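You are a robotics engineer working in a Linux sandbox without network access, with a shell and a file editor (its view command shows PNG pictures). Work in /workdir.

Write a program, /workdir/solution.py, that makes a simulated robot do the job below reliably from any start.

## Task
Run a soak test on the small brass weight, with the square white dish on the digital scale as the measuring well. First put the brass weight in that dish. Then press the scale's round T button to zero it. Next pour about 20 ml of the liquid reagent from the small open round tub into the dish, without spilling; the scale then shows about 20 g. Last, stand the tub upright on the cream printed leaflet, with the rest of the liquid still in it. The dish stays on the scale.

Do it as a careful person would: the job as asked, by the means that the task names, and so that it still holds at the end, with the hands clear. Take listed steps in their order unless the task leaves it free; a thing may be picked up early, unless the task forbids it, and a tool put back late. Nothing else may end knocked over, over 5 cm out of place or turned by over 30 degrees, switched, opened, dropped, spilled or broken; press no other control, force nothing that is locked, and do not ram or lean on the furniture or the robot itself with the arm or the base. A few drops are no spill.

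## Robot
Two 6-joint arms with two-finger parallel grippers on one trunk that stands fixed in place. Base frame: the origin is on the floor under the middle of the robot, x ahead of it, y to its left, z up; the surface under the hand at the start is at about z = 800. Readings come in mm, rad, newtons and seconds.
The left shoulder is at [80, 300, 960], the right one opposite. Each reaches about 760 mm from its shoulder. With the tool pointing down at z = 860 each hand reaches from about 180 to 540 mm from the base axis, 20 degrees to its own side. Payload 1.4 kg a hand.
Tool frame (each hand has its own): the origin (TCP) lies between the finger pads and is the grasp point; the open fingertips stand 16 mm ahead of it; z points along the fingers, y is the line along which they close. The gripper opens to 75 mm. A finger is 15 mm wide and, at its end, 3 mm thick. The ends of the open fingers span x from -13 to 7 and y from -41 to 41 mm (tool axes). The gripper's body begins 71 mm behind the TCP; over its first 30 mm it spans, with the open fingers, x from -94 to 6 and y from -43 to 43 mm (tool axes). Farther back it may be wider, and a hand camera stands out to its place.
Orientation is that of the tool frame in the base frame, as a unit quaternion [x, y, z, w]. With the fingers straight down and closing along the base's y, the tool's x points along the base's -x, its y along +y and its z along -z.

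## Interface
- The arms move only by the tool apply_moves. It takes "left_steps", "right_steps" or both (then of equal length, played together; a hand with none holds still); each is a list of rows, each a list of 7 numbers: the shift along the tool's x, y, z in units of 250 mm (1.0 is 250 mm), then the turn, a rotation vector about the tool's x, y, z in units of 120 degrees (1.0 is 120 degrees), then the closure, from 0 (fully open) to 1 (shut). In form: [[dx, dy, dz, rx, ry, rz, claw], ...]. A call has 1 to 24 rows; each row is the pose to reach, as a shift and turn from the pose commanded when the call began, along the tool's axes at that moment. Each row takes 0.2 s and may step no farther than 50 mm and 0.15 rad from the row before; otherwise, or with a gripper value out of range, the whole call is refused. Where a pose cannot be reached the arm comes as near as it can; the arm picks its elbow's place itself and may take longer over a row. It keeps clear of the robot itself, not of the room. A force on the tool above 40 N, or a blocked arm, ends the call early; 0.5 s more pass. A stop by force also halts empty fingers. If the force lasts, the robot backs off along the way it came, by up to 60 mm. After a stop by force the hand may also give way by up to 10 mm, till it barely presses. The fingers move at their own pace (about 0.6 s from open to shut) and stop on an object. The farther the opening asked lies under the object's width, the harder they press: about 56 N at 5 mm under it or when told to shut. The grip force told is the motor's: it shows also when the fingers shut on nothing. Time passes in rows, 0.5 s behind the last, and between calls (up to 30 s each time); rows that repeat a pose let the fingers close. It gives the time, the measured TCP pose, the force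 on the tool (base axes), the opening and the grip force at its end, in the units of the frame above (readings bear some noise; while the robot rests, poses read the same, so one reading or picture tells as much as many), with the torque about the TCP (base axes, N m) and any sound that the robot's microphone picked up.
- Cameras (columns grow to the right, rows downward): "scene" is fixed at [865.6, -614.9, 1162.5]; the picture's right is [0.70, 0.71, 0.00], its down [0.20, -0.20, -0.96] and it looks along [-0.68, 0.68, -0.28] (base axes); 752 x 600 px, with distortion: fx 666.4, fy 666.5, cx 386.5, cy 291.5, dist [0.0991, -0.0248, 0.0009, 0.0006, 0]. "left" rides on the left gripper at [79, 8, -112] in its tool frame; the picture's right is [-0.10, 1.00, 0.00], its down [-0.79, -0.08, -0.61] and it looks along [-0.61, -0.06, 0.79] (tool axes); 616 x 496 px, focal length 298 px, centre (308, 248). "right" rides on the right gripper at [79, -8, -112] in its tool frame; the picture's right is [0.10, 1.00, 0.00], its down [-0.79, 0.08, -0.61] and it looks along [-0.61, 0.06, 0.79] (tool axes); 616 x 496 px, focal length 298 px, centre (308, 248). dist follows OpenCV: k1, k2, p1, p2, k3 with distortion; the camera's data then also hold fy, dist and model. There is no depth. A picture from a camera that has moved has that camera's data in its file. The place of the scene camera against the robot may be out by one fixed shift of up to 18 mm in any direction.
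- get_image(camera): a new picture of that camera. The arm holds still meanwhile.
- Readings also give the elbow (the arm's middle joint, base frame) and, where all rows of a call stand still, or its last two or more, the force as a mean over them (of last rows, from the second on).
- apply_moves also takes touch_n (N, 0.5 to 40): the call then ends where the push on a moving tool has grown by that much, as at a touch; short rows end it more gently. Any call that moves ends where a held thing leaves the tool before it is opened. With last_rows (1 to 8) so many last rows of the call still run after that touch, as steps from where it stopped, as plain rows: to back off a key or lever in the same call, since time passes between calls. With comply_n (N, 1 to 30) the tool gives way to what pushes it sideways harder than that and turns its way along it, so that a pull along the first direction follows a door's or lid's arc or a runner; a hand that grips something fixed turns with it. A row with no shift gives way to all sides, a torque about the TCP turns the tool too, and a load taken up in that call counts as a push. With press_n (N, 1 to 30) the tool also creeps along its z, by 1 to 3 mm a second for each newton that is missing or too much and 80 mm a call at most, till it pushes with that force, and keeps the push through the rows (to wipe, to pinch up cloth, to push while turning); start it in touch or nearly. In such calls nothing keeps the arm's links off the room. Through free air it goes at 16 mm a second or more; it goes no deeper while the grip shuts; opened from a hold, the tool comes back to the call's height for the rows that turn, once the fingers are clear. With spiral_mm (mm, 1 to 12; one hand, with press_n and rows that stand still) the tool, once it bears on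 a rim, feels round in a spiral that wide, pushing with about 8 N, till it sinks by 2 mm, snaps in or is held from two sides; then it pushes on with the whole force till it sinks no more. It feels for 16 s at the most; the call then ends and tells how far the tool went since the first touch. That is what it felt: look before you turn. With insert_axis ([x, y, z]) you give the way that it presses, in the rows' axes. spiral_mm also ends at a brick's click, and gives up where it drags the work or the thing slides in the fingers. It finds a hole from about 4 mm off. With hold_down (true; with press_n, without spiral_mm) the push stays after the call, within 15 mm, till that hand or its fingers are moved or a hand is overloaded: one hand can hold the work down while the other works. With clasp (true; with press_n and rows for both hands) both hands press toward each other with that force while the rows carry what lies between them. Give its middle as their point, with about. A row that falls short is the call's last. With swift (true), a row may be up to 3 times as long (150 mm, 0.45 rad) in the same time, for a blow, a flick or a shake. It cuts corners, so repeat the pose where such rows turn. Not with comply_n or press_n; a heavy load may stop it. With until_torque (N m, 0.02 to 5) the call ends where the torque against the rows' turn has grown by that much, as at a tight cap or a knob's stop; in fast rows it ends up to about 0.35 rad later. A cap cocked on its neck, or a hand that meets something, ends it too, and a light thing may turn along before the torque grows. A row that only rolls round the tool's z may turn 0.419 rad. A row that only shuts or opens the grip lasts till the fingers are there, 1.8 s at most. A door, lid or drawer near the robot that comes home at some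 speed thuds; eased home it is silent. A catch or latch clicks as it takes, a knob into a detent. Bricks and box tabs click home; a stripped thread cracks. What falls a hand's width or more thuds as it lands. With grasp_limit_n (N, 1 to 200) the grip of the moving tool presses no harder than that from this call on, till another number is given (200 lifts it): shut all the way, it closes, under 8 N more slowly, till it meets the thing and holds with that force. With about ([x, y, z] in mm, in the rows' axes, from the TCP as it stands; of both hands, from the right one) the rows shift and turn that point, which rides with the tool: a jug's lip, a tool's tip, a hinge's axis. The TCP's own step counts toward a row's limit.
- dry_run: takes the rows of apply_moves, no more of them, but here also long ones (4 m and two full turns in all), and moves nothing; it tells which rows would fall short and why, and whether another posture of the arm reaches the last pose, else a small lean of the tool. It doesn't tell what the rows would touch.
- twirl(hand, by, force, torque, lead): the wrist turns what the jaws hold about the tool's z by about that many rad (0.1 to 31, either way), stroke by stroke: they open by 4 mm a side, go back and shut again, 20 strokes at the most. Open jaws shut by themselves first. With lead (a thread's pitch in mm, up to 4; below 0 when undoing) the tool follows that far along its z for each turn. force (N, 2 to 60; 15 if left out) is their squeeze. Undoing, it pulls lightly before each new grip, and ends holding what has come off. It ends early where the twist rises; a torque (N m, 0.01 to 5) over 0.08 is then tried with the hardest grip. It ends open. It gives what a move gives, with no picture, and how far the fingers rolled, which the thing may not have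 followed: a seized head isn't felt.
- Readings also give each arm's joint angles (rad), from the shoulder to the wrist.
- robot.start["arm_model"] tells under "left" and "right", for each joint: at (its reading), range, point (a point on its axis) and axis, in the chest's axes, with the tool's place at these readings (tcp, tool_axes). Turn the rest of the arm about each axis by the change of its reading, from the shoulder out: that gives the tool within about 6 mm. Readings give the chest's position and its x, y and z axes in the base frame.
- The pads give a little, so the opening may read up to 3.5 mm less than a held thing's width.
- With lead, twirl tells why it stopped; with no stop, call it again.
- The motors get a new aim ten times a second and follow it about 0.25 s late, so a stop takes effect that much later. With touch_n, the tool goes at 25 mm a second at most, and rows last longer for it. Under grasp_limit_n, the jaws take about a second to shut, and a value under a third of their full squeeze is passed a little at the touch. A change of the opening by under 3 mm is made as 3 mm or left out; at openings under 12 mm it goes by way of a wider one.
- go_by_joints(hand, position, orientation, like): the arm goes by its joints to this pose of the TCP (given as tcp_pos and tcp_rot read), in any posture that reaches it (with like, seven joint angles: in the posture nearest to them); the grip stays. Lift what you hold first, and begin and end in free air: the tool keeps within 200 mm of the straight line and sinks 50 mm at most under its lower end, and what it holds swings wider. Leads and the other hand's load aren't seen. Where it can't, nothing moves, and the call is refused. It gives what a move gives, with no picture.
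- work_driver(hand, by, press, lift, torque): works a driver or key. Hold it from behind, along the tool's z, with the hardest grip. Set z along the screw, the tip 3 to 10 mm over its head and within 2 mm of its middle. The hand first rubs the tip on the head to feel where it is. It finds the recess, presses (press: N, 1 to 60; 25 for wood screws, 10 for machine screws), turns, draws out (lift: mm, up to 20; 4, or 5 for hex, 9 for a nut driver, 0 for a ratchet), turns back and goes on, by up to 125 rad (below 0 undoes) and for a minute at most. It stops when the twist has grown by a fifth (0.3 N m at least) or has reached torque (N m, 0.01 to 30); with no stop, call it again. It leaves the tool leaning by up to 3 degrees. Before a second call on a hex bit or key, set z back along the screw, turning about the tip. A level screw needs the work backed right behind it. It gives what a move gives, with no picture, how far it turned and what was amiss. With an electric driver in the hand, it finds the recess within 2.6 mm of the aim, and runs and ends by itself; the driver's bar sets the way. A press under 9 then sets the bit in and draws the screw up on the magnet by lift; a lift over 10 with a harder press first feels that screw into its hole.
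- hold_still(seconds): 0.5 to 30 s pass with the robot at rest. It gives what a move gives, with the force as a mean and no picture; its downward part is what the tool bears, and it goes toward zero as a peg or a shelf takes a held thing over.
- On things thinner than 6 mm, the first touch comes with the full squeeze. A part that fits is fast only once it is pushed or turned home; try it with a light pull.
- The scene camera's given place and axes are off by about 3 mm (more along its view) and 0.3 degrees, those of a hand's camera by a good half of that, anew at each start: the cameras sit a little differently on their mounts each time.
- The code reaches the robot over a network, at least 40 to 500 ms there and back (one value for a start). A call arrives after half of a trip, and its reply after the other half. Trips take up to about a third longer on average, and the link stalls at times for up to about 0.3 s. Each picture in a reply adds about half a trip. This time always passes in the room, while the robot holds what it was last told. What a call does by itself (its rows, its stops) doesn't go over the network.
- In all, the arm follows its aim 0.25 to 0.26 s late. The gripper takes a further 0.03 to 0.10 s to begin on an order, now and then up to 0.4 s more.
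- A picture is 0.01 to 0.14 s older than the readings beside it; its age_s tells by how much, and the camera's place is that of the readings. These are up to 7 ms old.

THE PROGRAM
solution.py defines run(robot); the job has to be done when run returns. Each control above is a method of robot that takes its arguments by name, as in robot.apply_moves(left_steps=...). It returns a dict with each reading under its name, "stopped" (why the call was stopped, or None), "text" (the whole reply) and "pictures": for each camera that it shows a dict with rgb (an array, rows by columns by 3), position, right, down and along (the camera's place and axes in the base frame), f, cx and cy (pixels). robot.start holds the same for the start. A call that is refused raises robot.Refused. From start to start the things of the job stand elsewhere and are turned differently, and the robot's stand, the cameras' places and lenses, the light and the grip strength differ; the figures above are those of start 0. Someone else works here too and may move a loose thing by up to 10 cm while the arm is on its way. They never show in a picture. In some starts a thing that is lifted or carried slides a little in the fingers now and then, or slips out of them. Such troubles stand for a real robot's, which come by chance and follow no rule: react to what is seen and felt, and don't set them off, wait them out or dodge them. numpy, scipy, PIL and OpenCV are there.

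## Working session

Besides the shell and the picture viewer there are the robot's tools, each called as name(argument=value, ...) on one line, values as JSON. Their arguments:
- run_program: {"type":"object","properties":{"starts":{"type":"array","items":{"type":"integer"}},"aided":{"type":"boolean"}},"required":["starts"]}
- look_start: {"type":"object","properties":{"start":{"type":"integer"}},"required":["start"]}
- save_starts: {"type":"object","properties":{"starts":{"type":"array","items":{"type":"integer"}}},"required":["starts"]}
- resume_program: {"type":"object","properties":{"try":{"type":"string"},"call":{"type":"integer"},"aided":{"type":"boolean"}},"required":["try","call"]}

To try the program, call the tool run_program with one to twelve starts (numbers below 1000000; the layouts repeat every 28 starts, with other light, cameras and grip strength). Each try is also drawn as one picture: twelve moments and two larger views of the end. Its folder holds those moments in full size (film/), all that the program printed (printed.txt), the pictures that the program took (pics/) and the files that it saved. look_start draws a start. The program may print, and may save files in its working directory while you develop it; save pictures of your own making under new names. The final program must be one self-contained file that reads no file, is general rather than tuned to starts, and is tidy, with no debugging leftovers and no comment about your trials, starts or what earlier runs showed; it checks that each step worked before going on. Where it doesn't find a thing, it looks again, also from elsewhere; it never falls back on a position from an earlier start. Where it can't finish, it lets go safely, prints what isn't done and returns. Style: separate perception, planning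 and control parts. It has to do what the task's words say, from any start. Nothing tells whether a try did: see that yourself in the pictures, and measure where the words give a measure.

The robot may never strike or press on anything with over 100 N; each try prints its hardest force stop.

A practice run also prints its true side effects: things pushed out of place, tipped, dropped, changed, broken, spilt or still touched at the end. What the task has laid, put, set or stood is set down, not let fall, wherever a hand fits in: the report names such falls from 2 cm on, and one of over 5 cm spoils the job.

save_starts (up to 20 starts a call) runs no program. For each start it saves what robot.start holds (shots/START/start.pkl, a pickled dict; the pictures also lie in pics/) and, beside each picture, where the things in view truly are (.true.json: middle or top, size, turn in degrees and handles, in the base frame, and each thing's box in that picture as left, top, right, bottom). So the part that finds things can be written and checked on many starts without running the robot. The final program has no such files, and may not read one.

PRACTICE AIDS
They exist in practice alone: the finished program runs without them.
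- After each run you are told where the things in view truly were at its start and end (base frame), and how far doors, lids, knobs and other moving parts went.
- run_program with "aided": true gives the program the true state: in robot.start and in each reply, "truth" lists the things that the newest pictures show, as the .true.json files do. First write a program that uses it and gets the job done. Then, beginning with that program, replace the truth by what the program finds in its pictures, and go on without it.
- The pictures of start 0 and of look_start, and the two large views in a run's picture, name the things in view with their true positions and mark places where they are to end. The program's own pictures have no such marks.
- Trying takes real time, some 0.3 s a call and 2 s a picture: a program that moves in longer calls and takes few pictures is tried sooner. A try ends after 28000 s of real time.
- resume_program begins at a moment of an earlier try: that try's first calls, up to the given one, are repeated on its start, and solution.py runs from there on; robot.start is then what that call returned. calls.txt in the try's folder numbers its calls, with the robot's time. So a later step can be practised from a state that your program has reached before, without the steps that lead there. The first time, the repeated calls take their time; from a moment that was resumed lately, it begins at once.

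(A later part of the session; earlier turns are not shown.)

View /workdir/pics/m.png

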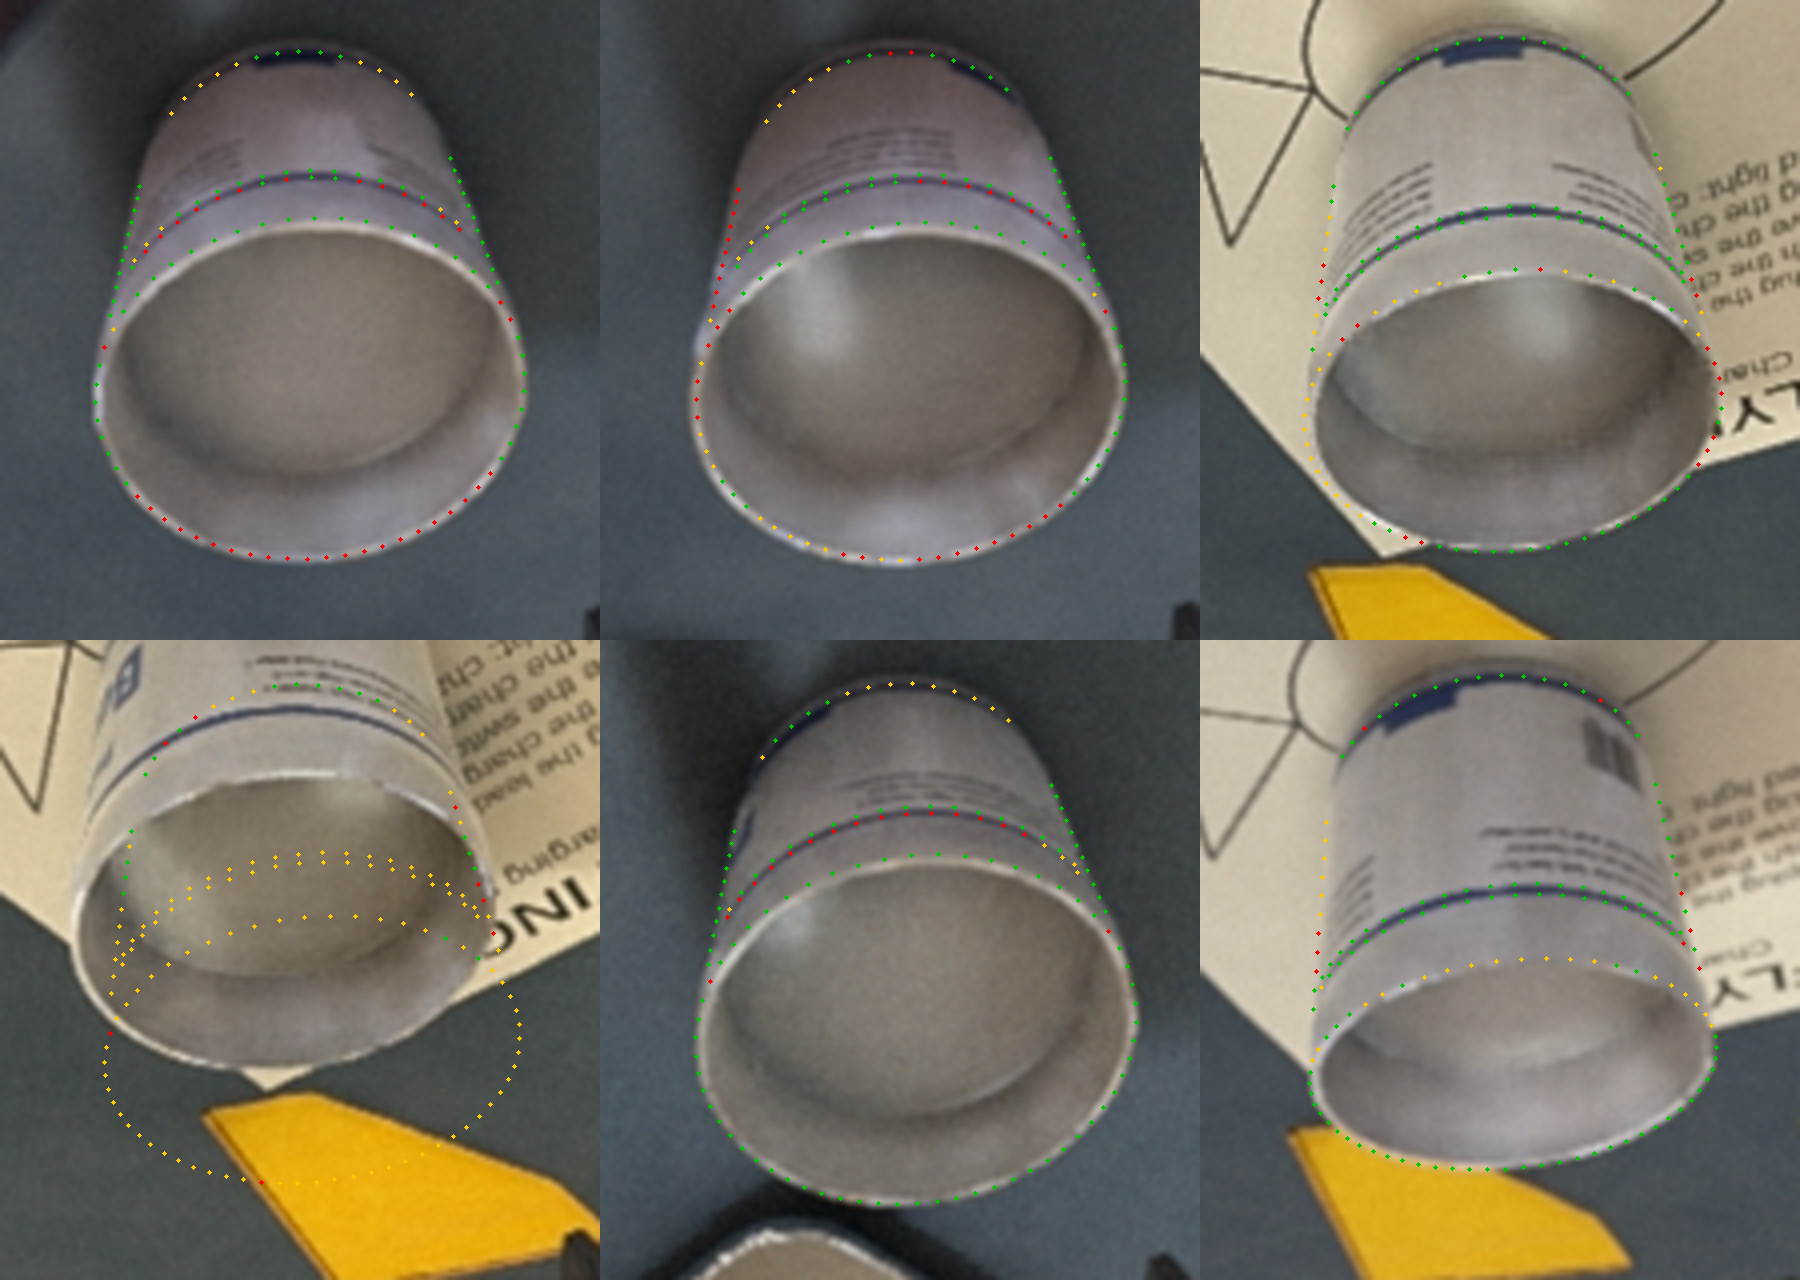

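```bash
cd /workdir && ls && wc -l src/* && cat build.sh && cat src/a_head.py src/b_percept.py
```

```text
__pycache__
build.sh
clean.py
dev
pics
runs
shots
solution.py
src
start0
tab.py
  187 src/a_head.py
  511 src/b_percept.py
   90 src/c_display.py
  303 src/d_plan.py
  208 src/e_control.py
  389 src/f_task.py
   51 src/z_debug.py
 1739 total
#!/bin/sh
cd /workdir/src
cat a_head.py b_percept.py c_display.py d_plan.py e_control.py f_task.py > ../clean.py
if [ "$1" = clean ]; then cp ../clean.py ../solution.py; else cat ../clean.py z_debug.py > ../solution.py; fi
python3 -m py_compile ../solution.py
"""Soak test: weight into the dish, zero the scale, pour 20 g, stand the tub on the leaflet.

Parts, from top to bottom: geometry, perception, planning, control and the task itself.
Lengths are in mm and angles in rad, in the base frame unless said otherwise.
"""
import itertools
from collections import namedtuple
from contextlib import suppress
from functools import partial

import cv2
import numpy as np
from scipy.spatial.transform import Rotation

DEG = np.pi / 180
UP = np.array([0.0, 0.0, 1.0])
SIDES = ("right", "left")

# Sizes of the things, and heights of their faces where they stand.
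TABLE_Z = 800.0
SCALE_SIZE, SCALE_TOP = (170.0, 220.0), TABLE_Z + 18
DISPLAY_AT, DISPLAY_SIZE = (0.0, -86.0), (60.0, 24.0)
BUTTON_AT, BUTTON_RADIUS, BUTTON_TOP = (55.0, -86.0), 9.0, SCALE_TOP + 3
DISH_SIZE, DISH_FLOOR, DISH_RIM = (100.0, 100.0), SCALE_TOP + 3, SCALE_TOP + 22
LEAFLET_SIZE = (210.0, 150.0)
TUB_RADIUS, TUB_FOOT_RADIUS, TUB_TAPER, TUB_HEIGHT = 33.5, 27.5, 0.107, 57.0
WEIGHT_RADIUS, WEIGHT_HEIGHT = 5.5, 14.0
DECK_FRONT, DECK_TOP, SHOULDER_RADIUS = 175.0, 855.0, 85.0  # the robot's own body
FULL_OPENING, GRIP_FORCE = 75.0, 25.0
DOSE = 20  # grams to pour


class Setback(Exception):
    """A step did not work out; the message says what was seen."""


# ----------------------------------------------------------------------------- geometry

def other_side(side):
    return "left" if side == "right" else "right"


def turn(vector):
    """Rotation matrix of a rotation vector."""
    return cv2.Rodrigues(np.asarray(vector, float))[0]


def turn_of(matrix):
    """Rotation vector of a rotation matrix."""
    return Rotation.from_matrix(matrix).as_rotvec()


def level(angle):
    """Horizontal unit vector of a heading."""
    return np.array([np.cos(angle), np.sin(angle), 0.0])


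def heading_of(vector):
    return np.arctan2(vector[1], vector[0])


def norm(vector):
    return np.linalg.norm(vector, axis=-1)


class Pose(namedtuple("Pose", "p R")):
    """A frame: its origin and its axes (as columns)."""

    def apply(self, points):
        return np.asarray(points, float) @ self.R.T + self.p

    def local(self, points):
        return (np.asarray(points, float) - self.p) @ self.R

    def shifted(self, shift):
        return Pose(self.p + shift, self.R)

    def twisted(self, twist):
        """Shifted by twist[:3] and turned about its origin by twist[3:]."""
        return Pose(self.p + twist[:3], turn(twist[3:]) @ self.R)

    def twist_to(self, other):
        return np.r_[other.p - self.p, turn_of(other.R @ self.R.T)]

    def times(self, other):
        return Pose(self.apply(other.p), self.R @ other.R)

    def inverse(self):
        return Pose(-self.p @ self.R, self.R.T)


def upright(x, y, yaw=0.0):
    """Frame of a thing that stands level; heights in it are heights above the floor."""
    return Pose(np.array([x, y, 0.0]), turn(UP * yaw))


def tool_pose(point, heading, lean, at=(0, 0, 0)):
    """Fingers down, leaning toward a heading, with the tool's point `at` on `point`."""
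    axes = turn(UP * heading) @ turn([0, -lean, 0]) @ np.diag([-1.0, 1.0, -1.0])
    return Pose(point - axes @ at, axes)


def hand_points(side, opening):
    """Points on the skin of a gripper, in its tool frame: each finger, the body, the camera."""
    finger = np.array([[4, 0, 16], [-6, 0, 16], [4, 3, 16], [-6, 3, 16], [6, 0, 0], [-18, 0, 0],
                       [5, 9, 0], [-15, 7, 0], [7, 0, -30], [-38, 0, -30], [5, 19, -30],
                       [-30, 17, -30], [7, 0, -68], [-66, 0, -68], [5, 36, -64], [-60, 36, -64]])
    finger = finger + [0, opening / 2, 0]
    body = list(itertools.product((7, -44, -94), (-44, 0, 44), (-70, -105)))
    wrist = list(itertools.product((-10, -80), (-35, 35), (-150, -200)))
    camera = list(itertools.product((66, 92), (-14, 14), (-102, -128)))
    return [finger, finger * [1, -1, 1], np.array(body + wrist, float),
            np.array(camera, float) + [0, 8 if side == "left" else -8, 0]]


def tub_radius(height):
    """Radius of the tub's tapered wall below its collar."""
    return TUB_FOOT_RADIUS + TUB_TAPER * height


def tub_points():
    """Points on the tub's wall, from the middle of its foot."""
    ring = np.array([level(a) for a in np.arange(16) * np.pi / 8])
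    return np.vstack([ring * TUB_FOOT_RADIUS, ring * TUB_RADIUS + UP * TUB_HEIGHT])


def weight_points():
    """Corners of a box round the weight, from the middle of its foot."""
    sides = (-WEIGHT_RADIUS, WEIGHT_RADIUS)
    return np.array(list(itertools.product(sides, sides, (0, WEIGHT_HEIGHT))))


class Chain:
    """Kinematics of one arm, from the model that the robot gives of itself."""

    JOINTS = [0, 1, 3, 4, 5, 6]
    ELBOW_BEND = 0.62  # least reading of the elbow that leaves it clearly bent

    def __init__(self, start, side):
        model = start["arm_model"][side]
        chest = Pose(np.array(start["chest position"]), np.array(start["chest axes"]).T)
        self.at = np.array(model["at"])[self.JOINTS]
        self.low, self.high = np.array(model["range"])[self.JOINTS].T + [[0.06], [-0.06]]
        self.low[2] = self.ELBOW_BEND
        self.points = chest.apply(model["point"])[self.JOINTS]
        axes = np.array(model["axis"])[self.JOINTS] @ chest.R.T
        self.axes = axes / norm(axes)[:, None]
        self.tool = chest.times(Pose(np.array(model["tcp"]),
                                     turn(turn_of(np.array(model["tool_axes"]).T))))

    def forward(self, joints):
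        """The tool's pose and its Jacobian (shift, then turn)."""
        link, points, axes = Pose(np.zeros(3), np.eye(3)), [], []
        for point, axis, angle in zip(self.points, self.axes, joints - self.at):
            points.append(link.apply(point))
            axes.append(link.R @ axis)
            spin = turn(axis * angle)
            link = link.times(Pose(point - spin @ point, spin))
        tool, axes = link.times(self.tool), np.array(axes)
        return tool, np.vstack([np.cross(axes, tool.p - points).T, axes.T])

    @staticmethod
    def joint_step(jacobian, twist):
        weights = np.array([1, 1, 1, 200, 200, 200])
        scaled = jacobian * weights[:, None]
        return np.linalg.solve(scaled.T @ scaled + 25 * np.eye(6), scaled.T @ (twist * weights))

    def inverse(self, pose):
        """Joint angles that reach the pose with the elbow up, or None."""
        joints = self.at.copy()
        joints[0] = self.azimuth(pose.p)
        for _ in range(16):
            tool, jacobian = self.forward(joints)
            twist = tool.twist_to(pose)
            if norm(twist[:3]) < 0.5 and norm(twist[3:]) < 0.003:
                return joints
            step = self.joint_step(jacobian, twist)
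            joints = np.clip(joints + step / max(1, abs(step).max() / 0.5), self.low, self.high)
        return None

    def azimuth(self, point):
        return heading_of(point - self.points[0])

    def radius(self, point):
        return norm((point - self.points[0])[..., :2])


# ----------------------------------------------------------------------------- perception

class View:
    """One picture, with the camera's place as read and the frame that its error turns about."""

    def __init__(self, camera, picture, pivot=None):
        self.camera, self.rgb = camera, np.ascontiguousarray(picture["rgb"])
        axes = np.array([picture["right"], picture["down"], picture["along"]], float).T
        eye = Pose(np.array(picture["position"], float), turn(turn_of(axes)))
        self.pivot = pivot or eye
        self.mount = self.pivot.inverse().times(eye)
        self.focal = np.array([picture["f"], picture.get("fy", picture["f"])])
        self.centre = np.array([picture["cx"], picture["cy"]]) - 0.5
        self.lens = picture.get("dist", (0, 0, 0, 0, 0))
        self.soft = cv2.GaussianBlur(np.sqrt(self.rgb.astype(np.float32)), (0, 0), 0.8)
        self.free = np.ones(self.rgb.shape[:2], np.uint8)
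        self.correct(np.zeros(6))

    def correct(self, twist):
        self.eye = self.pivot.twisted(twist).times(self.mount)

    def project(self, points):
        """Pixels of points; those behind the camera land far outside the picture."""
        local = self.eye.local(points)
        depth = np.maximum(local[..., 2], 0.2 * norm(local[..., :2]) + 1e-6)
        x, y = local[..., 0] / depth, local[..., 1] / depth
        k1, k2, p1, p2, k3 = self.lens
        r2 = np.minimum(x * x + y * y, 2.0)
        gain = 1 + r2 * (k1 + r2 * (k2 + r2 * k3))
        return np.stack([x * gain + 2 * p1 * x * y + p2 * (r2 + 2 * x * x),
                         y * gain + 2 * p2 * x * y + p1 * (r2 + 2 * y * y)],
                        -1) * self.focal + self.centre

    def overlooks(self, point):
        """Whether a point is in the picture or nearly so, and seen from well above."""
        ray = point - self.eye.p
        return (-ray[2] > 0.25 * norm(ray)
                and (abs(self.project(point) - self.centre) < self.centre + 60).all())

    def cover(self, mask, points, margin):
        """Blanks in the mask what the hull of the points hides."""
        if self.eye.local(points)[:, 2].max() > 0:
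            hull = cv2.convexHull(np.round(self.project(points)).astype(np.int32))
            cv2.fillConvexPoly(mask, hull, 0)
            cv2.polylines(mask, [hull], True, 0, margin)

    @staticmethod
    def sample(image, pixels):
        pixels = pixels.astype(np.float32)
        return cv2.remap(image, pixels[..., 0], pixels[..., 1], cv2.INTER_LINEAR)

    def plan_view(self, image, frame, half, z, step):
        """The image laid out on a level patch about a frame; rows run along the frame's y."""
        x, y = np.meshgrid(*(np.arange(-h, h + step / 2, step) for h in half))
        points = frame.apply(np.stack([x, y, np.full_like(x, z)], -1))
        return self.sample(image, self.project(points)), points


# An outline is rows of: point (3), way along it (3), way across it (3), and whether the
# picture is expected to darken in that last way (1).

def rounded_box(size, corner, z, darker_outside=True, at=(0, 0), spacing=5.0):
    """Outline of a level rectangle with round corners."""
    rows = []
    for quarter in range(4):
        out, along = level(quarter * np.pi / 2), level((quarter + 1) * np.pi / 2)
        reach, run = (np.roll(size, quarter) / 2) - corner
        count = int(2 * run / spacing)
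        rows += [(out * (reach + corner) + along * run * ((2 * i + 1) / count - 1), out)
                 for i in range(count)]
        count = int(corner * np.pi / 2 / spacing * 1.5)
        for i in range(count):
            ray = level((quarter + (i + 0.5) / count) * np.pi / 2)
            rows.append((out * reach + along * run + ray * corner, ray))
    return np.array([np.r_[point + [*at, z], np.cross(UP, out), out, darker_outside]
                     for point, out in rows])


def circle(radius, z, darker_outside=True, at=(0, 0), spacing=5.0):
    return rounded_box((2 * radius, 2 * radius), radius, z, darker_outside, at, spacing)


SCALE_EDGE = rounded_box(SCALE_SIZE, 22, SCALE_TOP - 0.5, spacing=7)
SCALE_MARKS = np.vstack([rounded_box(DISPLAY_SIZE, 0, SCALE_TOP + 0.3, False, DISPLAY_AT, 4),
                         circle(BUTTON_RADIUS, BUTTON_TOP - 1.2, False, BUTTON_AT, 4)])
DISH_EDGE = rounded_box(DISH_SIZE, 12, DISH_RIM)
LEAFLET_EDGE = rounded_box(LEAFLET_SIZE, 0, TABLE_Z, spacing=7)
TUB_RIM = circle(TUB_RADIUS, TABLE_Z + TUB_HEIGHT)
TUB_BANDS = [(circle(tub_radius(height), TABLE_Z + height), blue_side)
             for height, blue_side in ((5.8, 1), (44.4, 1), (46.3, -1))]


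def tub_outline(eye):
    """The tub's rim, the near halves of its blue bands, and its flanks as seen from the eye."""
    facing = lambda ring: ((eye - ring[:, :3]) * ring[:, 6:9]).sum(1) / norm(eye - ring[:, :3])
    parts = [TUB_RIM if eye[2] > TABLE_Z + TUB_HEIGHT + 25 else TUB_RIM[facing(TUB_RIM) > 0.1]]
    if len(parts[0]) < len(TUB_RIM):
        parts[0][:, 6:] = 0, 0, 1, 0
    for ring, blue_side in TUB_BANDS:
        near = ring[facing(ring) > 0.25]
        near[:, 6:9] = UP * blue_side
        parts.append(near)
    for height, hand in itertools.product(np.arange(10, 46, 3.5), (-1, 1)):
        radius = tub_radius(height)
        grazing = (radius + TUB_TAPER * (eye[2] - TABLE_Z - height)) / max(norm(eye[:2]), 1)
        if grazing < 0.8:
            out = level(heading_of(eye) + hand * np.arccos(grazing))
            parts.append([np.r_[out * radius + UP * (TABLE_Z + height), UP + TUB_TAPER * out, out, 0]])
    return np.vstack(parts)


EDGES = {"scale": SCALE_EDGE, "dish": DISH_EDGE, "leaflet": LEAFLET_EDGE, "tub": TUB_RIM}


def outline_of(name, eye):
    """The outline of a thing in its own frame, for an eye given in that frame."""
    if name == "tub":
        return tub_outline(eye)
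    return np.vstack([SCALE_EDGE, SCALE_MARKS]) if name == "scale" else EDGES[name]


def projected(view, frame, outline):
    """An outline's pixels, with the ways along it and across it in the picture."""
    points = frame.apply(outline[:, :3])
    pixels = view.project(points)
    along = view.project(points + 0.3 * outline[:, 3:6] @ frame.R.T) - pixels
    along /= norm(along)[:, None] + 1e-9
    normal = along[:, ::-1] * [1, -1]
    across = view.project(points + 0.3 * outline[:, 6:9] @ frame.R.T) - pixels
    return pixels, along, normal * np.where((normal * across).sum(1) < 0, -1, 1)[:, None]


def slopes(image, free, blur):
    """The way in which an image brightens at each place, of about unit length along its edges."""
    slope = np.stack([cv2.Sobel(image, cv2.CV_32F, *axis) for axis in ((1, 0), (0, 1))], -1) / 8
    slope *= (cv2.erode(free, np.ones((3, 3), np.uint8)) / (norm(slope) + 0.3))[..., None]
    return cv2.GaussianBlur(slope, (0, 0), blur)


def match_edges(view, free, frame, outline, reach):
    """Seeks the picture's edge across each visible point of an outline, within `reach` pixels.

    Gives the rows seen, their normals in the picture, the edges' offsets and their strengths.
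    """
    pixels, along, normal = projected(view, frame, outline)
    spacing = 0.5 if reach < 5 else 1.0
    steps = np.arange(-reach - spacing, reach + 1.5 * spacing, spacing)
    line = pixels[:, None] + normal[:, None] * steps[:, None]
    clear = view.sample(free, line) > 0
    seen = clear[:, abs(steps) <= 3].all(1)
    profile = sum(view.sample(view.soft, line + along[:, None] * s) for s in (-2, 0, 2)) / 3
    slope = (profile[:, 2:] - profile[:, :-2]) / (2 * spacing)
< truncated lines 365-426 >
...middle), (half + pad * step,) * 2, edge[0, 2], step]
    red, points = view.plan_view(cv2.GaussianBlur(view.soft[..., 0], (0, 0), 1.0), *patch)
    slope = slopes(red, view.plan_view(free, *patch)[0], 1.3 if size > 100 else 0.7)
    span = len(red) - 2 * pad
    yaws = np.arange(0, {"tub": 1, "dish": 90}.get(name, 180), 5) * DEG
    scores = np.zeros((len(yaws), span, span), np.float32)
    for score, yaw in zip(scores, yaws):
        axes = turn(UP * yaw)[:2, :2]
        for row in edge[::2]:
            x, y = np.round(axes @ row[:2] / step).astype(int) + pad
            out = (axes @ row[6:8]).astype(np.float32)
            window = slope[y:y + span, x:x + span]
            score -= window[..., 0] * out[0] + window[..., 1] * out[1]
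    best, guesses = scores.max(0), []
    for _ in range(count):
        y, x = np.unravel_index(best.argmax(), best.shape)
        yaw = yaws[scores[:, y, x].argmax()]
        guesses += [np.r_[points[y + pad, x + pad, :2], yaw + flip]
                    for flip in ((0, -np.pi) if name == "scale" else (0,))]
        cv2.circle(best, (int(x), int(y)), int(size / step / 3), -1e3, -1)
    return guesses


def lacks_button(view, scale):
    """Whether the picture shows the place of the scale's button, and no dark disc there."""
    rings = [view.project(scale.apply(circle(radius, z, at=BUTTON_AT, spacing=2)[None, :, :3]))
             for radius, z in ((6, BUTTON_TOP), (15, SCALE_TOP))]
    inside, outside = (np.median(view.sample(view.soft, ring)) for ring in rings)
    return view.sample(view.free, rings[0]).all() and inside > 0.85 * outside


def brass_spots(view, middle, half, z):
    """Places at height z of brass-coloured spots of the weight's size, the likeliest first."""
    step = 0.5 if half < 80 else 1.0
    patch = [upright(*middle), (half, half), z, step]
    colour, points = view.plan_view(view.soft, *patch)
    clear = view.plan_view(view.free, *patch)[0]
    colour = colour ** 2 + 6
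    warmth = np.log((colour[..., 0] + colour[..., 1]) / (2 * colour[..., 2]))
    warmth = cv2.GaussianBlur(warmth, (0, 0), 0.8 / step)
    window = np.ones((int(26 / step) | 1,) * 2, np.uint8)
    rise = cv2.morphologyEx(warmth, cv2.MORPH_TOPHAT, window) * clear
    spots = []
    for _ in range(25):
        y, x = np.unravel_index(rise.argmax(), rise.shape)
        height = rise[y, x]
        if height < 0.4:
            break
        labels = cv2.connectedComponents((warmth > warmth[y, x] - 0.55 * height).astype(np.uint8))[1]
        spot = labels == labels[y, x]
        rise[cv2.dilate(spot.astype(np.uint8), window[:5, :5]) > 0] = 0
        ray = points[y, x] - view.eye.p
        length = 2 * WEIGHT_RADIUS + WEIGHT_HEIGHT * norm(ray[:2]) / abs(ray[2])
        area = spot.sum() * step ** 2 / (2 * WEIGHT_RADIUS * (length - 2.4))
        if not 0.4 < area < 1.9 or not clear[spot].all():
            continue
        place = points[spot].mean(0)
        red, green, _ = colour[spot].mean(0)
        if 0.6 < green / red < 1.05 and norm(points[spot] - place).max() < 0.7 * length + 3:
            spots.append((abs(np.log(area)) - height, place))
    return [place for _, place in sorted(spots, key=lambda spot: spot[0])]


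class World:
    """Where the things stand and how far each camera is from where it is read.

    One Kalman filter holds both, so a thing of known shape seen from a hand corrects that
    hand's pose. An arm's error is made of fixed parts (a twist of its base, a twist of its
    tool, offsets of its joints), a twist that wanders with the posture, and the joints' play.
    """

    THINGS = ("scale", "dish", "leaflet", "tub", "weight")
    ARM_SPREAD = np.r_[[7.0] * 3, [0.5 * DEG] * 3, [1.8] * 3, [0.2 * DEG] * 3,
                       np.array([0.2, 0.8, 0.4, 3.0, 2.0, 3.0]) * DEG,
                       [1.2] * 3, [0.3 * DEG] * 3, np.array([3, 1, 1, 1, 1, 1]) * 0.05 * DEG]
    SCENE_SPREAD = np.r_[[10.0] * 3, [0.3 * DEG] * 3]
    LOOSE = np.array([150.0, 150.0, 1.0])
    TABLE_MIDDLE, TABLE_HALF = (450.0, -100.0), 480.0

    def __init__(self, chains):
        self.chains, self.slots, spreads = chains, {}, []
        for name, spread in ([(side, self.ARM_SPREAD) for side in SIDES]
                             + [("scene", self.SCENE_SPREAD)]
                             + [(thing, self.LOOSE) for thing in self.THINGS]):
            self.slots[name] = np.arange(len(spread)) + len(spreads)
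            spreads += list(spread)
        self.first_cov = np.diag(np.square(spreads))
        self.joints = {side: chains[side].at for side in SIDES}
        self.forget()

    def forget(self):
        self.mean, self.cov, self.known = np.zeros(len(self.first_cov)), self.first_cov.copy(), set()

    # -- the arms' errors

    def arm_moved(self, side, joints):
        change = joints - self.joints[side]
        self.joints[side] = joints
        keep = np.exp(-np.r_[np.zeros(18), [norm(change) / 4] * 6, abs(change) / 0.03])
        slots = self.slots[side]
        self.mean[slots] *= keep
        self.cov[slots] *= keep[:, None]
        self.cov[:, slots] *= keep
        self.cov[slots, slots] += (1 - keep ** 2) * self.ARM_SPREAD ** 2

    def error_map(self, camera, joints=None):
        """Matrix that turns the state into the twist from a camera's read pose to its true one."""
        matrix = np.zeros((6, len(self.mean)))
        if camera == "scene":
            matrix[:, self.slots[camera]] = np.eye(6)
        else:
            chain, slots = self.chains[camera], self.slots[camera]
            joints = self.joints[camera] if joints is None else joints
            tool, jacobian = chain.forward(joints + self.mean[slots[12:18]] / 2)
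            base = np.eye(6)
            base[:3, 3:] = np.cross(tool.p - chain.points[0], np.eye(3))
            matrix[:, slots] = np.hstack([base, np.kron(np.eye(2), tool.R), jacobian,
                                          np.eye(6), jacobian])
        return matrix

    def error(self, camera, joints=None):
        return self.error_map(camera, joints) @ self.mean

    def felt(self, side, arm, too_high):
        """Takes in a touch: the tool's point at `arm` from the TCP was believed this much too high."""
        row = np.r_[UP, np.cross(arm, UP)] @ self.error_map(side)
        self.absorb(row[None], np.array([[1.0]]), np.array([row @ self.mean - too_high]))

    def absorb(self, matrix, information, evidence):
        spread = matrix @ self.cov @ matrix.T
        gain = self.cov @ matrix.T @ np.linalg.inv(np.eye(len(matrix)) + information @ spread)
        self.mean = self.mean + gain @ (evidence - information @ matrix @ self.mean)
        self.cov = self.cov - gain @ information @ matrix @ self.cov
        self.cov = (self.cov + self.cov.T) / 2

    # -- the things

    def frame(self, name):
        return upright(*self.mean[self.slots[name]])

    def place(self, name, z, at=(0, 0)):
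        return self.frame(name).apply([*at, z])

    def put(self, name, values, spread=LOOSE):
        slots = self.slots[name]
        self.mean[slots] = values
        self.cov[slots] = 0
        self.cov[:, slots] = 0
        self.cov[slots, slots] = np.square(spread)
        self.known.add(name)

    def floor_at(self, point):
        """Height of the face that a small thing would stand on at this place."""
        for name, size, z in (("dish", DISH_SIZE, DISH_FLOOR), ("scale", SCALE_SIZE, SCALE_TOP)):
            if name in self.known and (2 * abs(self.frame(name).local(point)[:2]) < size).all():
                return z
        return TABLE_Z

    def belief(self, view, name):
        """Map from the state to a fit's nine values, with their mean and covariance."""
        matrix = np.vstack([self.error_map(view.camera), np.eye(len(self.mean))[self.slots[name]]])
        return matrix, matrix @ self.mean, matrix @ self.cov @ matrix.T

    def loosened(self, spread):
        loose = np.diag(np.r_[np.zeros(6), self.LOOSE ** 2])
        loose[:6, :6] = spread[:6, :6]
        return loose

    def take_in(self, view, name, fit):
        """Adds a fit to the belief; a thing seen far from where it was believed has been moved."""
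        matrix, prior, spread = self.belief(view, name)
        period = {"scale": 2 * np.pi, "dish": np.pi / 2, "leaflet": np.pi}.get(name, 1e-9)
        spin = np.eye(9)[8] * np.round((prior[8] - fit.values[8]) / period) * period
        values, evidence = fit.values + spin, fit.evidence + fit.information @ spin
        gap = values - prior
        surprise = gap @ fit.information @ np.linalg.solve(np.eye(9) + spread @ fit.information, gap)
        if name not in self.known or surprise > 30:
            self.put(name, values[6:])
        self.absorb(matrix, fit.information, evidence)
        view.correct(self.error(view.camera))

    def clear_of_others(self, view, name):
        """The view's free pixels, less those where a taller thing may hide this one."""
        free = view.free.copy()
        view.correct(self.error(view.camera))
        if "dish" in self.known and name in ("scale", "leaflet"):
            rim = self.frame("dish").apply(DISH_EDGE[::3, :3])
            view.cover(free, np.vstack([rim, rim - UP * (DISH_RIM - SCALE_TOP)]), 1)
        if "tub" in self.known and name != "tub":
            view.cover(free, self.place("tub", TABLE_Z) + tub_points(), 1)
        return free

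    def align(self, view):
        """Narrows a wide doubt about a camera, by laying all known outlines on its picture at once."""
        matrix = self.error_map(view.camera)
        prior, spread = matrix @ self.mean, matrix @ self.cov @ matrix.T
        names = [name for name in EDGES if name in self.known]
        if np.trace(spread[3:, 3:]) < (1.5 * DEG) ** 2 or not names:
            return
        view.correct(prior)
        points = np.vstack([self.frame(name).apply(EDGES[name][::2, :3]) for name in names])
        normals = np.vstack([projected(view, self.frame(name), EDGES[name][::2])[2] for name in names])
        variances, axes = np.linalg.eigh(spread[3:, 3:])
        counts = np.ceil(3.5 * np.sqrt(variances) / DEG)
        turns = np.array(list(itertools.product(*(np.arange(-n, n + 1) for n in counts)))) @ axes.T * DEG
        twists = turns @ np.linalg.solve(spread[3:, 3:], spread[3:])
        pivot = view.pivot.p + prior[:3]
        moved = (points - pivot - twists[:, None, :3]) @ Rotation.from_rotvec(turns).as_matrix() + pivot
        field = slopes(view.soft[..., 0], view.free, 3.0)
        scores = -(view.sample(field, view.project(moved)) * normals).sum((1, 2))
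        if scores.max() > 15:
            information = np.diag([0, 0, 0, 1, 1, 1]) / (1.0 * DEG) ** 2
            self.absorb(matrix, information, information @ (prior + twists[scores.argmax()]))

    def locate(self, view, name, all_over=True):
        """Looks for a thing in a picture: where it is believed, then all over. True if found."""
        if name == "weight":
            return self.locate_weight(view)
        free = self.clear_of_others(view, name)
        _, prior, spread = self.belief(view, name)
        fits = []
        if name in self.known:
            fits = [fit_outline(view, free, name, prior, prior, spread, reaches)
                    for reaches in ((4, 3, 2, 2), (14, 10, 6, 4, 3, 2, 2))]
            fits = [fit for fit in fits if fit and fit.share > LEAST_SHARE[name] and fit.seen > 0.3]
        view.correct(prior[:6])
        in_sight = name not in self.known or view.overlooks(self.place(name, SCALE_TOP))
        if all_over and in_sight and not any(fit.share > 0.8 for fit in fits):
            fits += self.search(view, free, name, prior, self.loosened(spread))
        if fits:
            self.take_in(view, name, max(fits, key=lambda fit: fit.share))
        else:
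            view.correct(prior[:6])
        return bool(fits)

    def search(self, view, free, name, prior, spread):
        if name == "dish":
            if "scale" not in self.known:
                return []
            middle, half = self.frame("scale").p[:2], 70.0
        elif name in self.known:
            middle, half = prior[6:8], 160.0
        else:
            middle, half = self.TABLE_MIDDLE, self.TABLE_HALF
        tilts = [np.zeros(6)]
        doubt = np.sqrt(spread[3, 3] + spread[4, 4])
        if doubt > 2 * DEG:
            tilts += [np.r_[0, 0, 0, level(k * np.pi / 3) * doubt] for k in range(6)]
        fits = []
        for tilt in tilts:
            view.correct(prior[:6] + tilt)
            for guess in outline_guesses(view, free, name, middle, half, 3):
                fit = fit_outline(view, free, name, np.r_[prior[:6] + tilt, guess],
                                  np.r_[prior[:6], guess], spread, (12, 9, 6, 4, 3, 2, 2))
                if (fit and fit.share > LEAST_SHARE[name] + 0.02 and fit.seen > 0.55
                        and not (name == "scale" and lacks_button(view, upright(*fit.values[6:])))):
                    fits.append(fit)
            if any(fit.share > 0.85 for fit in fits):
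                break
        return fits

    def locate_weight(self, view):
        _, prior, spread = self.belief(view, "weight")
        view.correct(prior[:6])
        areas = [(self.TABLE_MIDDLE, self.TABLE_HALF)]
        if "weight" in self.known:
            areas = [(prior[6:8], 50.0), (prior[6:8], 180.0)]
        for middle, half in areas:
            z = self.floor_at(np.r_[middle, 0]) + WEIGHT_HEIGHT / 2
            for spot in brass_spots(view, middle, half, z):
                ray = spot - view.eye.p
                spot = spot + ray * (self.floor_at(spot) + WEIGHT_HEIGHT / 2 - z) / ray[2]
                if min(chain.radius(spot) for chain in self.chains.values()) < 680:
                    values = np.r_[prior[:6], spot[:2], 0]
                    jacobian = sensitivity(view, np.array([spot, spot]), np.eye(2),
                                           view.pivot.p + prior[:3], spot)
                    blur = 0.7 + 0.7 * view.focal[0] / norm(ray)
                    information = jacobian.T @ jacobian / blur ** 2
                    self.take_in(view, "weight", Fit(values, information, information @ values, 1, 1))
                    return True
        return False


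def seen_hold(view, hold):
    """The tool's pose in the held tub's frame, from the hand's own picture; None if unclear."""
    view.pivot = Pose(UP * TABLE_Z, np.eye(3)).times(hold)
    spread = np.diag(np.r_[10, 2, 10, 3 * DEG, 12 * DEG, 0.1 * DEG, [1e-3] * 3] ** 2)
    best = None
    for pitch, ahead, rise in itertools.product((0, 12, -12), (0, -10, 10), (0, 8, 16, 24, -8)):
        start = np.r_[ahead, 0, rise, 0, pitch * DEG, np.zeros(4)]
        fit = fit_outline(view, view.free, "tub", start, np.zeros(9), spread, (12, 8, 5, 3, 2, 2))
        if fit and fit.seen > 0.4 and fit.share > (best.share if best else 0.6):
            best = fit
            if fit.share > 0.8:
                break
    return best and hold.twisted(best.values[:6])
```

```bash
cd /workdir && sed -n 170,245p src/b_percept.py; cat src/c_display.py
```

```text
                     for axis in np.eye(3)], 1)
    return np.c_[-pull, -np.cross(points - pivot, pull), pull[:, :2],
                 np.cross(points - middle, pull)[:, 2]]


# A fit holds nine values (the camera's twist and the thing's x, y, yaw), what the picture
# tells about them (in information form) and how much of the thing bore it out.
Fit = namedtuple("Fit", "values information evidence share seen")
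LEAST_SHARE = {"scale": 0.7, "dish": 0.72, "leaflet": 0.84, "tub": 0.7}


def fit_outline(view, free, name, values, prior, spread, reaches):
    """Draws the outline of a thing onto the picture's edges, starting from `values`."""
    stiffness = np.linalg.inv(spread)
    for reach in reaches:
        view.correct(values[:6])
        frame = upright(*values[6:])
        outline = outline_of(name, frame.local(view.eye.p))
        seen, normals, offsets, strength = match_edges(view, free, frame, outline, reach)
        if seen.sum() < 20:
            return None
        points = frame.apply(outline[seen, :3])
        jacobian = sensitivity(view, points, normals, view.pivot.p + values[:3], frame.p)
        step = np.zeros(9)
        for _ in range(4):
            miss = offsets - jacobian @ step
            weights = (strength > 0.2) / (1 + (miss / (0.3 * reach)) ** 2) * 40 / len(points)
            information = jacobian.T @ (jacobian * weights[:, None])
            evidence = jacobian.T @ (weights * offsets)
            step = np.linalg.solve(information + stiffness,
                                   evidence + stiffness @ (prior - values))
        evidence = evidence + information @ values
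        values = values + step
    tolerance = np.maximum(1.0, 0.6 * view.focal[0] / norm(points - view.eye.p))
    good = (abs(offsets - jacobian @ step) < tolerance) & (strength > 0.3)
    return Fit(values, information, evidence, good.mean(), seen.mean())


def outline_guesses(view, free, name, middle, half, count):
    """Likely x, y, yaw of a thing within `half` of a middle, from the edges in plan view."""
    edge = EDGES[name]
    size = norm(edge[:, :2]).max()
    step = 4.0 if size > 100 else 2.0
    pad = int(size / step) + 2
    patch = [upright(*middle), (half + pad * step,) * 2, edge[0, 2], step]
    red, points = view.plan_view(cv2.GaussianBlur(view.soft[..., 0], (0, 0), 1.0), *patch)
    slope = slopes(red, view.plan_view(free, *patch)[0], 1.3 if size > 100 else 0.7)
    span = len(red) - 2 * pad
    yaws = np.arange(0, {"tub": 1, "dish": 90}.get(name, 180), 5) * DEG
    scores = np.zeros((len(yaws), span, span), np.float32)
    for score, yaw in zip(scores, yaws):
        axes = turn(UP * yaw)[:2, :2]
        for row in edge[::2]:
            x, y = np.round(axes @ row[:2] / step).astype(int) + pad
            out = (axes @ row[6:8]).astype(np.float32)
            window = slope[y:y + span, x:x + span]
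            score -= window[..., 0] * out[0] + window[..., 1] * out[1]
    best, guesses = scores.max(0), []
    for _ in range(count):
        y, x = np.unravel_index(best.argmax(), best.shape)
        yaw = yaws[scores[:, y, x].argmax()]
        guesses += [np.r_[points[y + pad, x + pad, :2], yaw + flip]
                    for flip in ((0, -np.pi) if name == "scale" else (0,))]
        cv2.circle(best, (int(x), int(y)), int(size / step / 3), -1e3, -1)
    return guesses


def lacks_button(view, scale):
    """Whether the picture shows the place of the scale's button, and no dark disc there."""
    rings = [view.project(scale.apply(circle(radius, z, at=BUTTON_AT, spacing=2)[None, :, :3]))
             for radius, z in ((6, BUTTON_TOP), (15, SCALE_TOP))]
    inside, outside = (np.median(view.sample(view.soft, ring)) for ring in rings)
    return view.sample(view.free, rings[0]).all() and inside > 0.85 * outside


def brass_spots(view, middle, half, z):
def oval(x, y, half_width, half_height):
    return [(x + half_width * np.cos(a), y + half_height * np.sin(a))
            for a in np.linspace(0, 2 * np.pi, 17)]


# The display's characters: width of the cell and the middle lines of the strokes.
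SIX = [(9.3, 12.9), (8.3, 13.5), (6.3, 13.9), (3.4, 12.9), (2.2, 9.2), (2.0, 5.8), (3.2, 2.3),
       (6.1, 1.1), (9.2, 2.1), (10.2, 5.1), (9.1, 7.5), (6.5, 8.4), (3.4, 8.0), (2.4, 5.6)]
GLYPHS = {
    "0": (12.2, [[(6.1, 14), (3.4, 13), (2.4, 9.9), (2.4, 5.1), (3.4, 2), (6.1, 1), (8.8, 2),
                  (9.8, 5.1), (9.8, 9.9), (8.8, 13), (6.1, 14)]]),
    "1": (12.2, [[(2.8, 12.2), (5.9, 13.6), (6.7, 13.7), (6.7, 1.3)], [(3.1, 1.3), (10.2, 1.3)]]),
    "2": (12.2, [[(2.4, 12), (3.4, 13.1), (6, 13.8), (8.6, 13.2), (10, 10.9), (8.5, 8.2),
                  (4.2, 4.6), (2.1, 1.4), (10.2, 1.3)]]),
    "3": (12.2, [[(2.4, 12), (3.5, 13.4), (6, 14.1), (8.9, 13.3), (9.8, 11.2), (8.1, 8.2),
                  (5.7, 7.6), (8.3, 7.1), (10.2, 4.3), (9.1, 1.7), (6, 1), (3.3, 1.8), (2.2, 3.3)]]),
    "4": (12.2, [[(8.6, 1.1), (8.6, 13.8), (7.2, 13.8), (1.4, 5), (1.5, 4.4), (10.7, 4.2)]]),
    "5": (12.2, [[(9, 13.9), (2.8, 13.8), (2.5, 8.2), (4.3, 8.5), (6.8, 8.6), (9.2, 7.6), (10.3, 5),
                  (9.2, 2), (6.1, 1), (3.5, 1.7), (2.2, 2.6)]]),
    "6": (12.2, [SIX]),
    "7": (12.2, [[(2, 13.9), (10.2, 13.9), (7.3, 8.8), (5.3, 5), (4.6, 1.2)]]),
    "8": (12.2, [oval(6.1, 11.0, 3.7, 2.9), oval(6.1, 4.3, 4.1, 3.3)]),
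    "9": (12.2, [[(12.2 - x, 15 - y) for x, y in SIX]]),
    " ": (6.1, []),
    "g": (13.4, [oval(6.2, 5.9, 4.0, 4.6),
                 [(10.6, 10.4), (10.5, 0), (9.4, -2.5), (6.6, -3.4), (4.1, -3), (3, -2.4)]]),
}


class Display:
    """Reads the scale's display by comparing it with every number that it might show."""

    STEP, HALF, SLACK = 0.5, (27.0, 10.5), 2.5
    TEXT_AT, STROKE = (0.5, -4.9), 2.6
    NUMBERS = range(100)

    def __init__(self):
        self.patterns = [self.drawn(f"{number} g") for number in self.NUMBERS]

    def drawn(self, text):
        fine = 4 / self.STEP
        size = [int(2 * half / self.STEP) + 1 for half in self.HALF]
        canvas = np.zeros((4 * size[1], 4 * size[0]), np.uint8)
        origin = np.add(self.HALF, self.TEXT_AT) - [sum(GLYPHS[sign][0] for sign in text) / 2, 0]
        for width, strokes in (GLYPHS[sign] for sign in text):
            lines = [np.round((stroke + origin) * fine + 1.5).astype(np.int32) for stroke in strokes]
            cv2.polylines(canvas, lines, False, 1, int(self.STROKE * fine))
            origin[0] += width
        return cv2.resize(canvas.astype(np.float32), size, interpolation=cv2.INTER_AREA)

    def read(self, view, scale):
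        """The number that a picture shows; None if it is hidden or unclear."""
        frame = Pose(scale.apply([*DISPLAY_AT, 0]), scale.R)
        patch = [frame, np.add(self.HALF, self.SLACK), SCALE_TOP + 0.3, self.STEP]
        if view.plan_view(view.free, *patch)[0][4:-4, 10:-10].mean() < 0.98:
            return None
        green, points = view.plan_view(view.rgb[..., 1].astype(np.float32), *patch)
        pixels = view.project(points[[0, 0, 1], [0, 1, 0]])
        number, likeness, lead = self.match(green, pixels[1:] - pixels[0])
        return number if likeness > 0.85 and lead > 0.3 else None

    @staticmethod
    def ink(patch):
        """How much darker than its surroundings each place is, with glare and shade evened out."""
        patch = cv2.GaussianBlur(patch, (0, 0), 0.5)
        windows = (cv2.getStructuringElement(cv2.MORPH_ELLIPSE, (19, 19)), np.ones((1, 31), np.uint8))
        ink = np.maximum(*(cv2.morphologyEx(patch, cv2.MORPH_BLACKHAT, window) for window in windows))
        darkest = cv2.GaussianBlur(cv2.dilate(ink, np.ones((17, 17), np.uint8)), (0, 0), 3)
        return ink / np.maximum(darkest, 0.5 * ink.max() + 1e-3)

    def match(self, patch, pixel_steps):
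        """The likeliest number, its likeness, and its lead over the next (1 for a perfect copy).

        `pixel_steps` tells how far a column and a row of the patch lead in the picture.
        """
        ink = self.ink(patch)
        offsets = np.stack(np.meshgrid(np.arange(-7, 8), np.arange(-7, 8)), -1)
        blur = np.exp(-0.5 * (norm(offsets @ pixel_steps) / 0.75) ** 2)
        patterns = [cv2.filter2D(pattern, -1, blur / blur.sum()) for pattern in self.patterns]

        def likeness(image, pattern):
            return cv2.matchTemplate(image, pattern, cv2.TM_CCOEFF_NORMED).max()

        scores = np.array([likeness(ink, pattern) for pattern in patterns])
        best, *rivals = np.argsort(-scores)[:5]
        lead = min((scores[best] - scores[rival]) / (1 - likeness(patterns[best], patterns[rival]))
                   for rival in rivals)
        return self.NUMBERS[best], scores[best], lead
```

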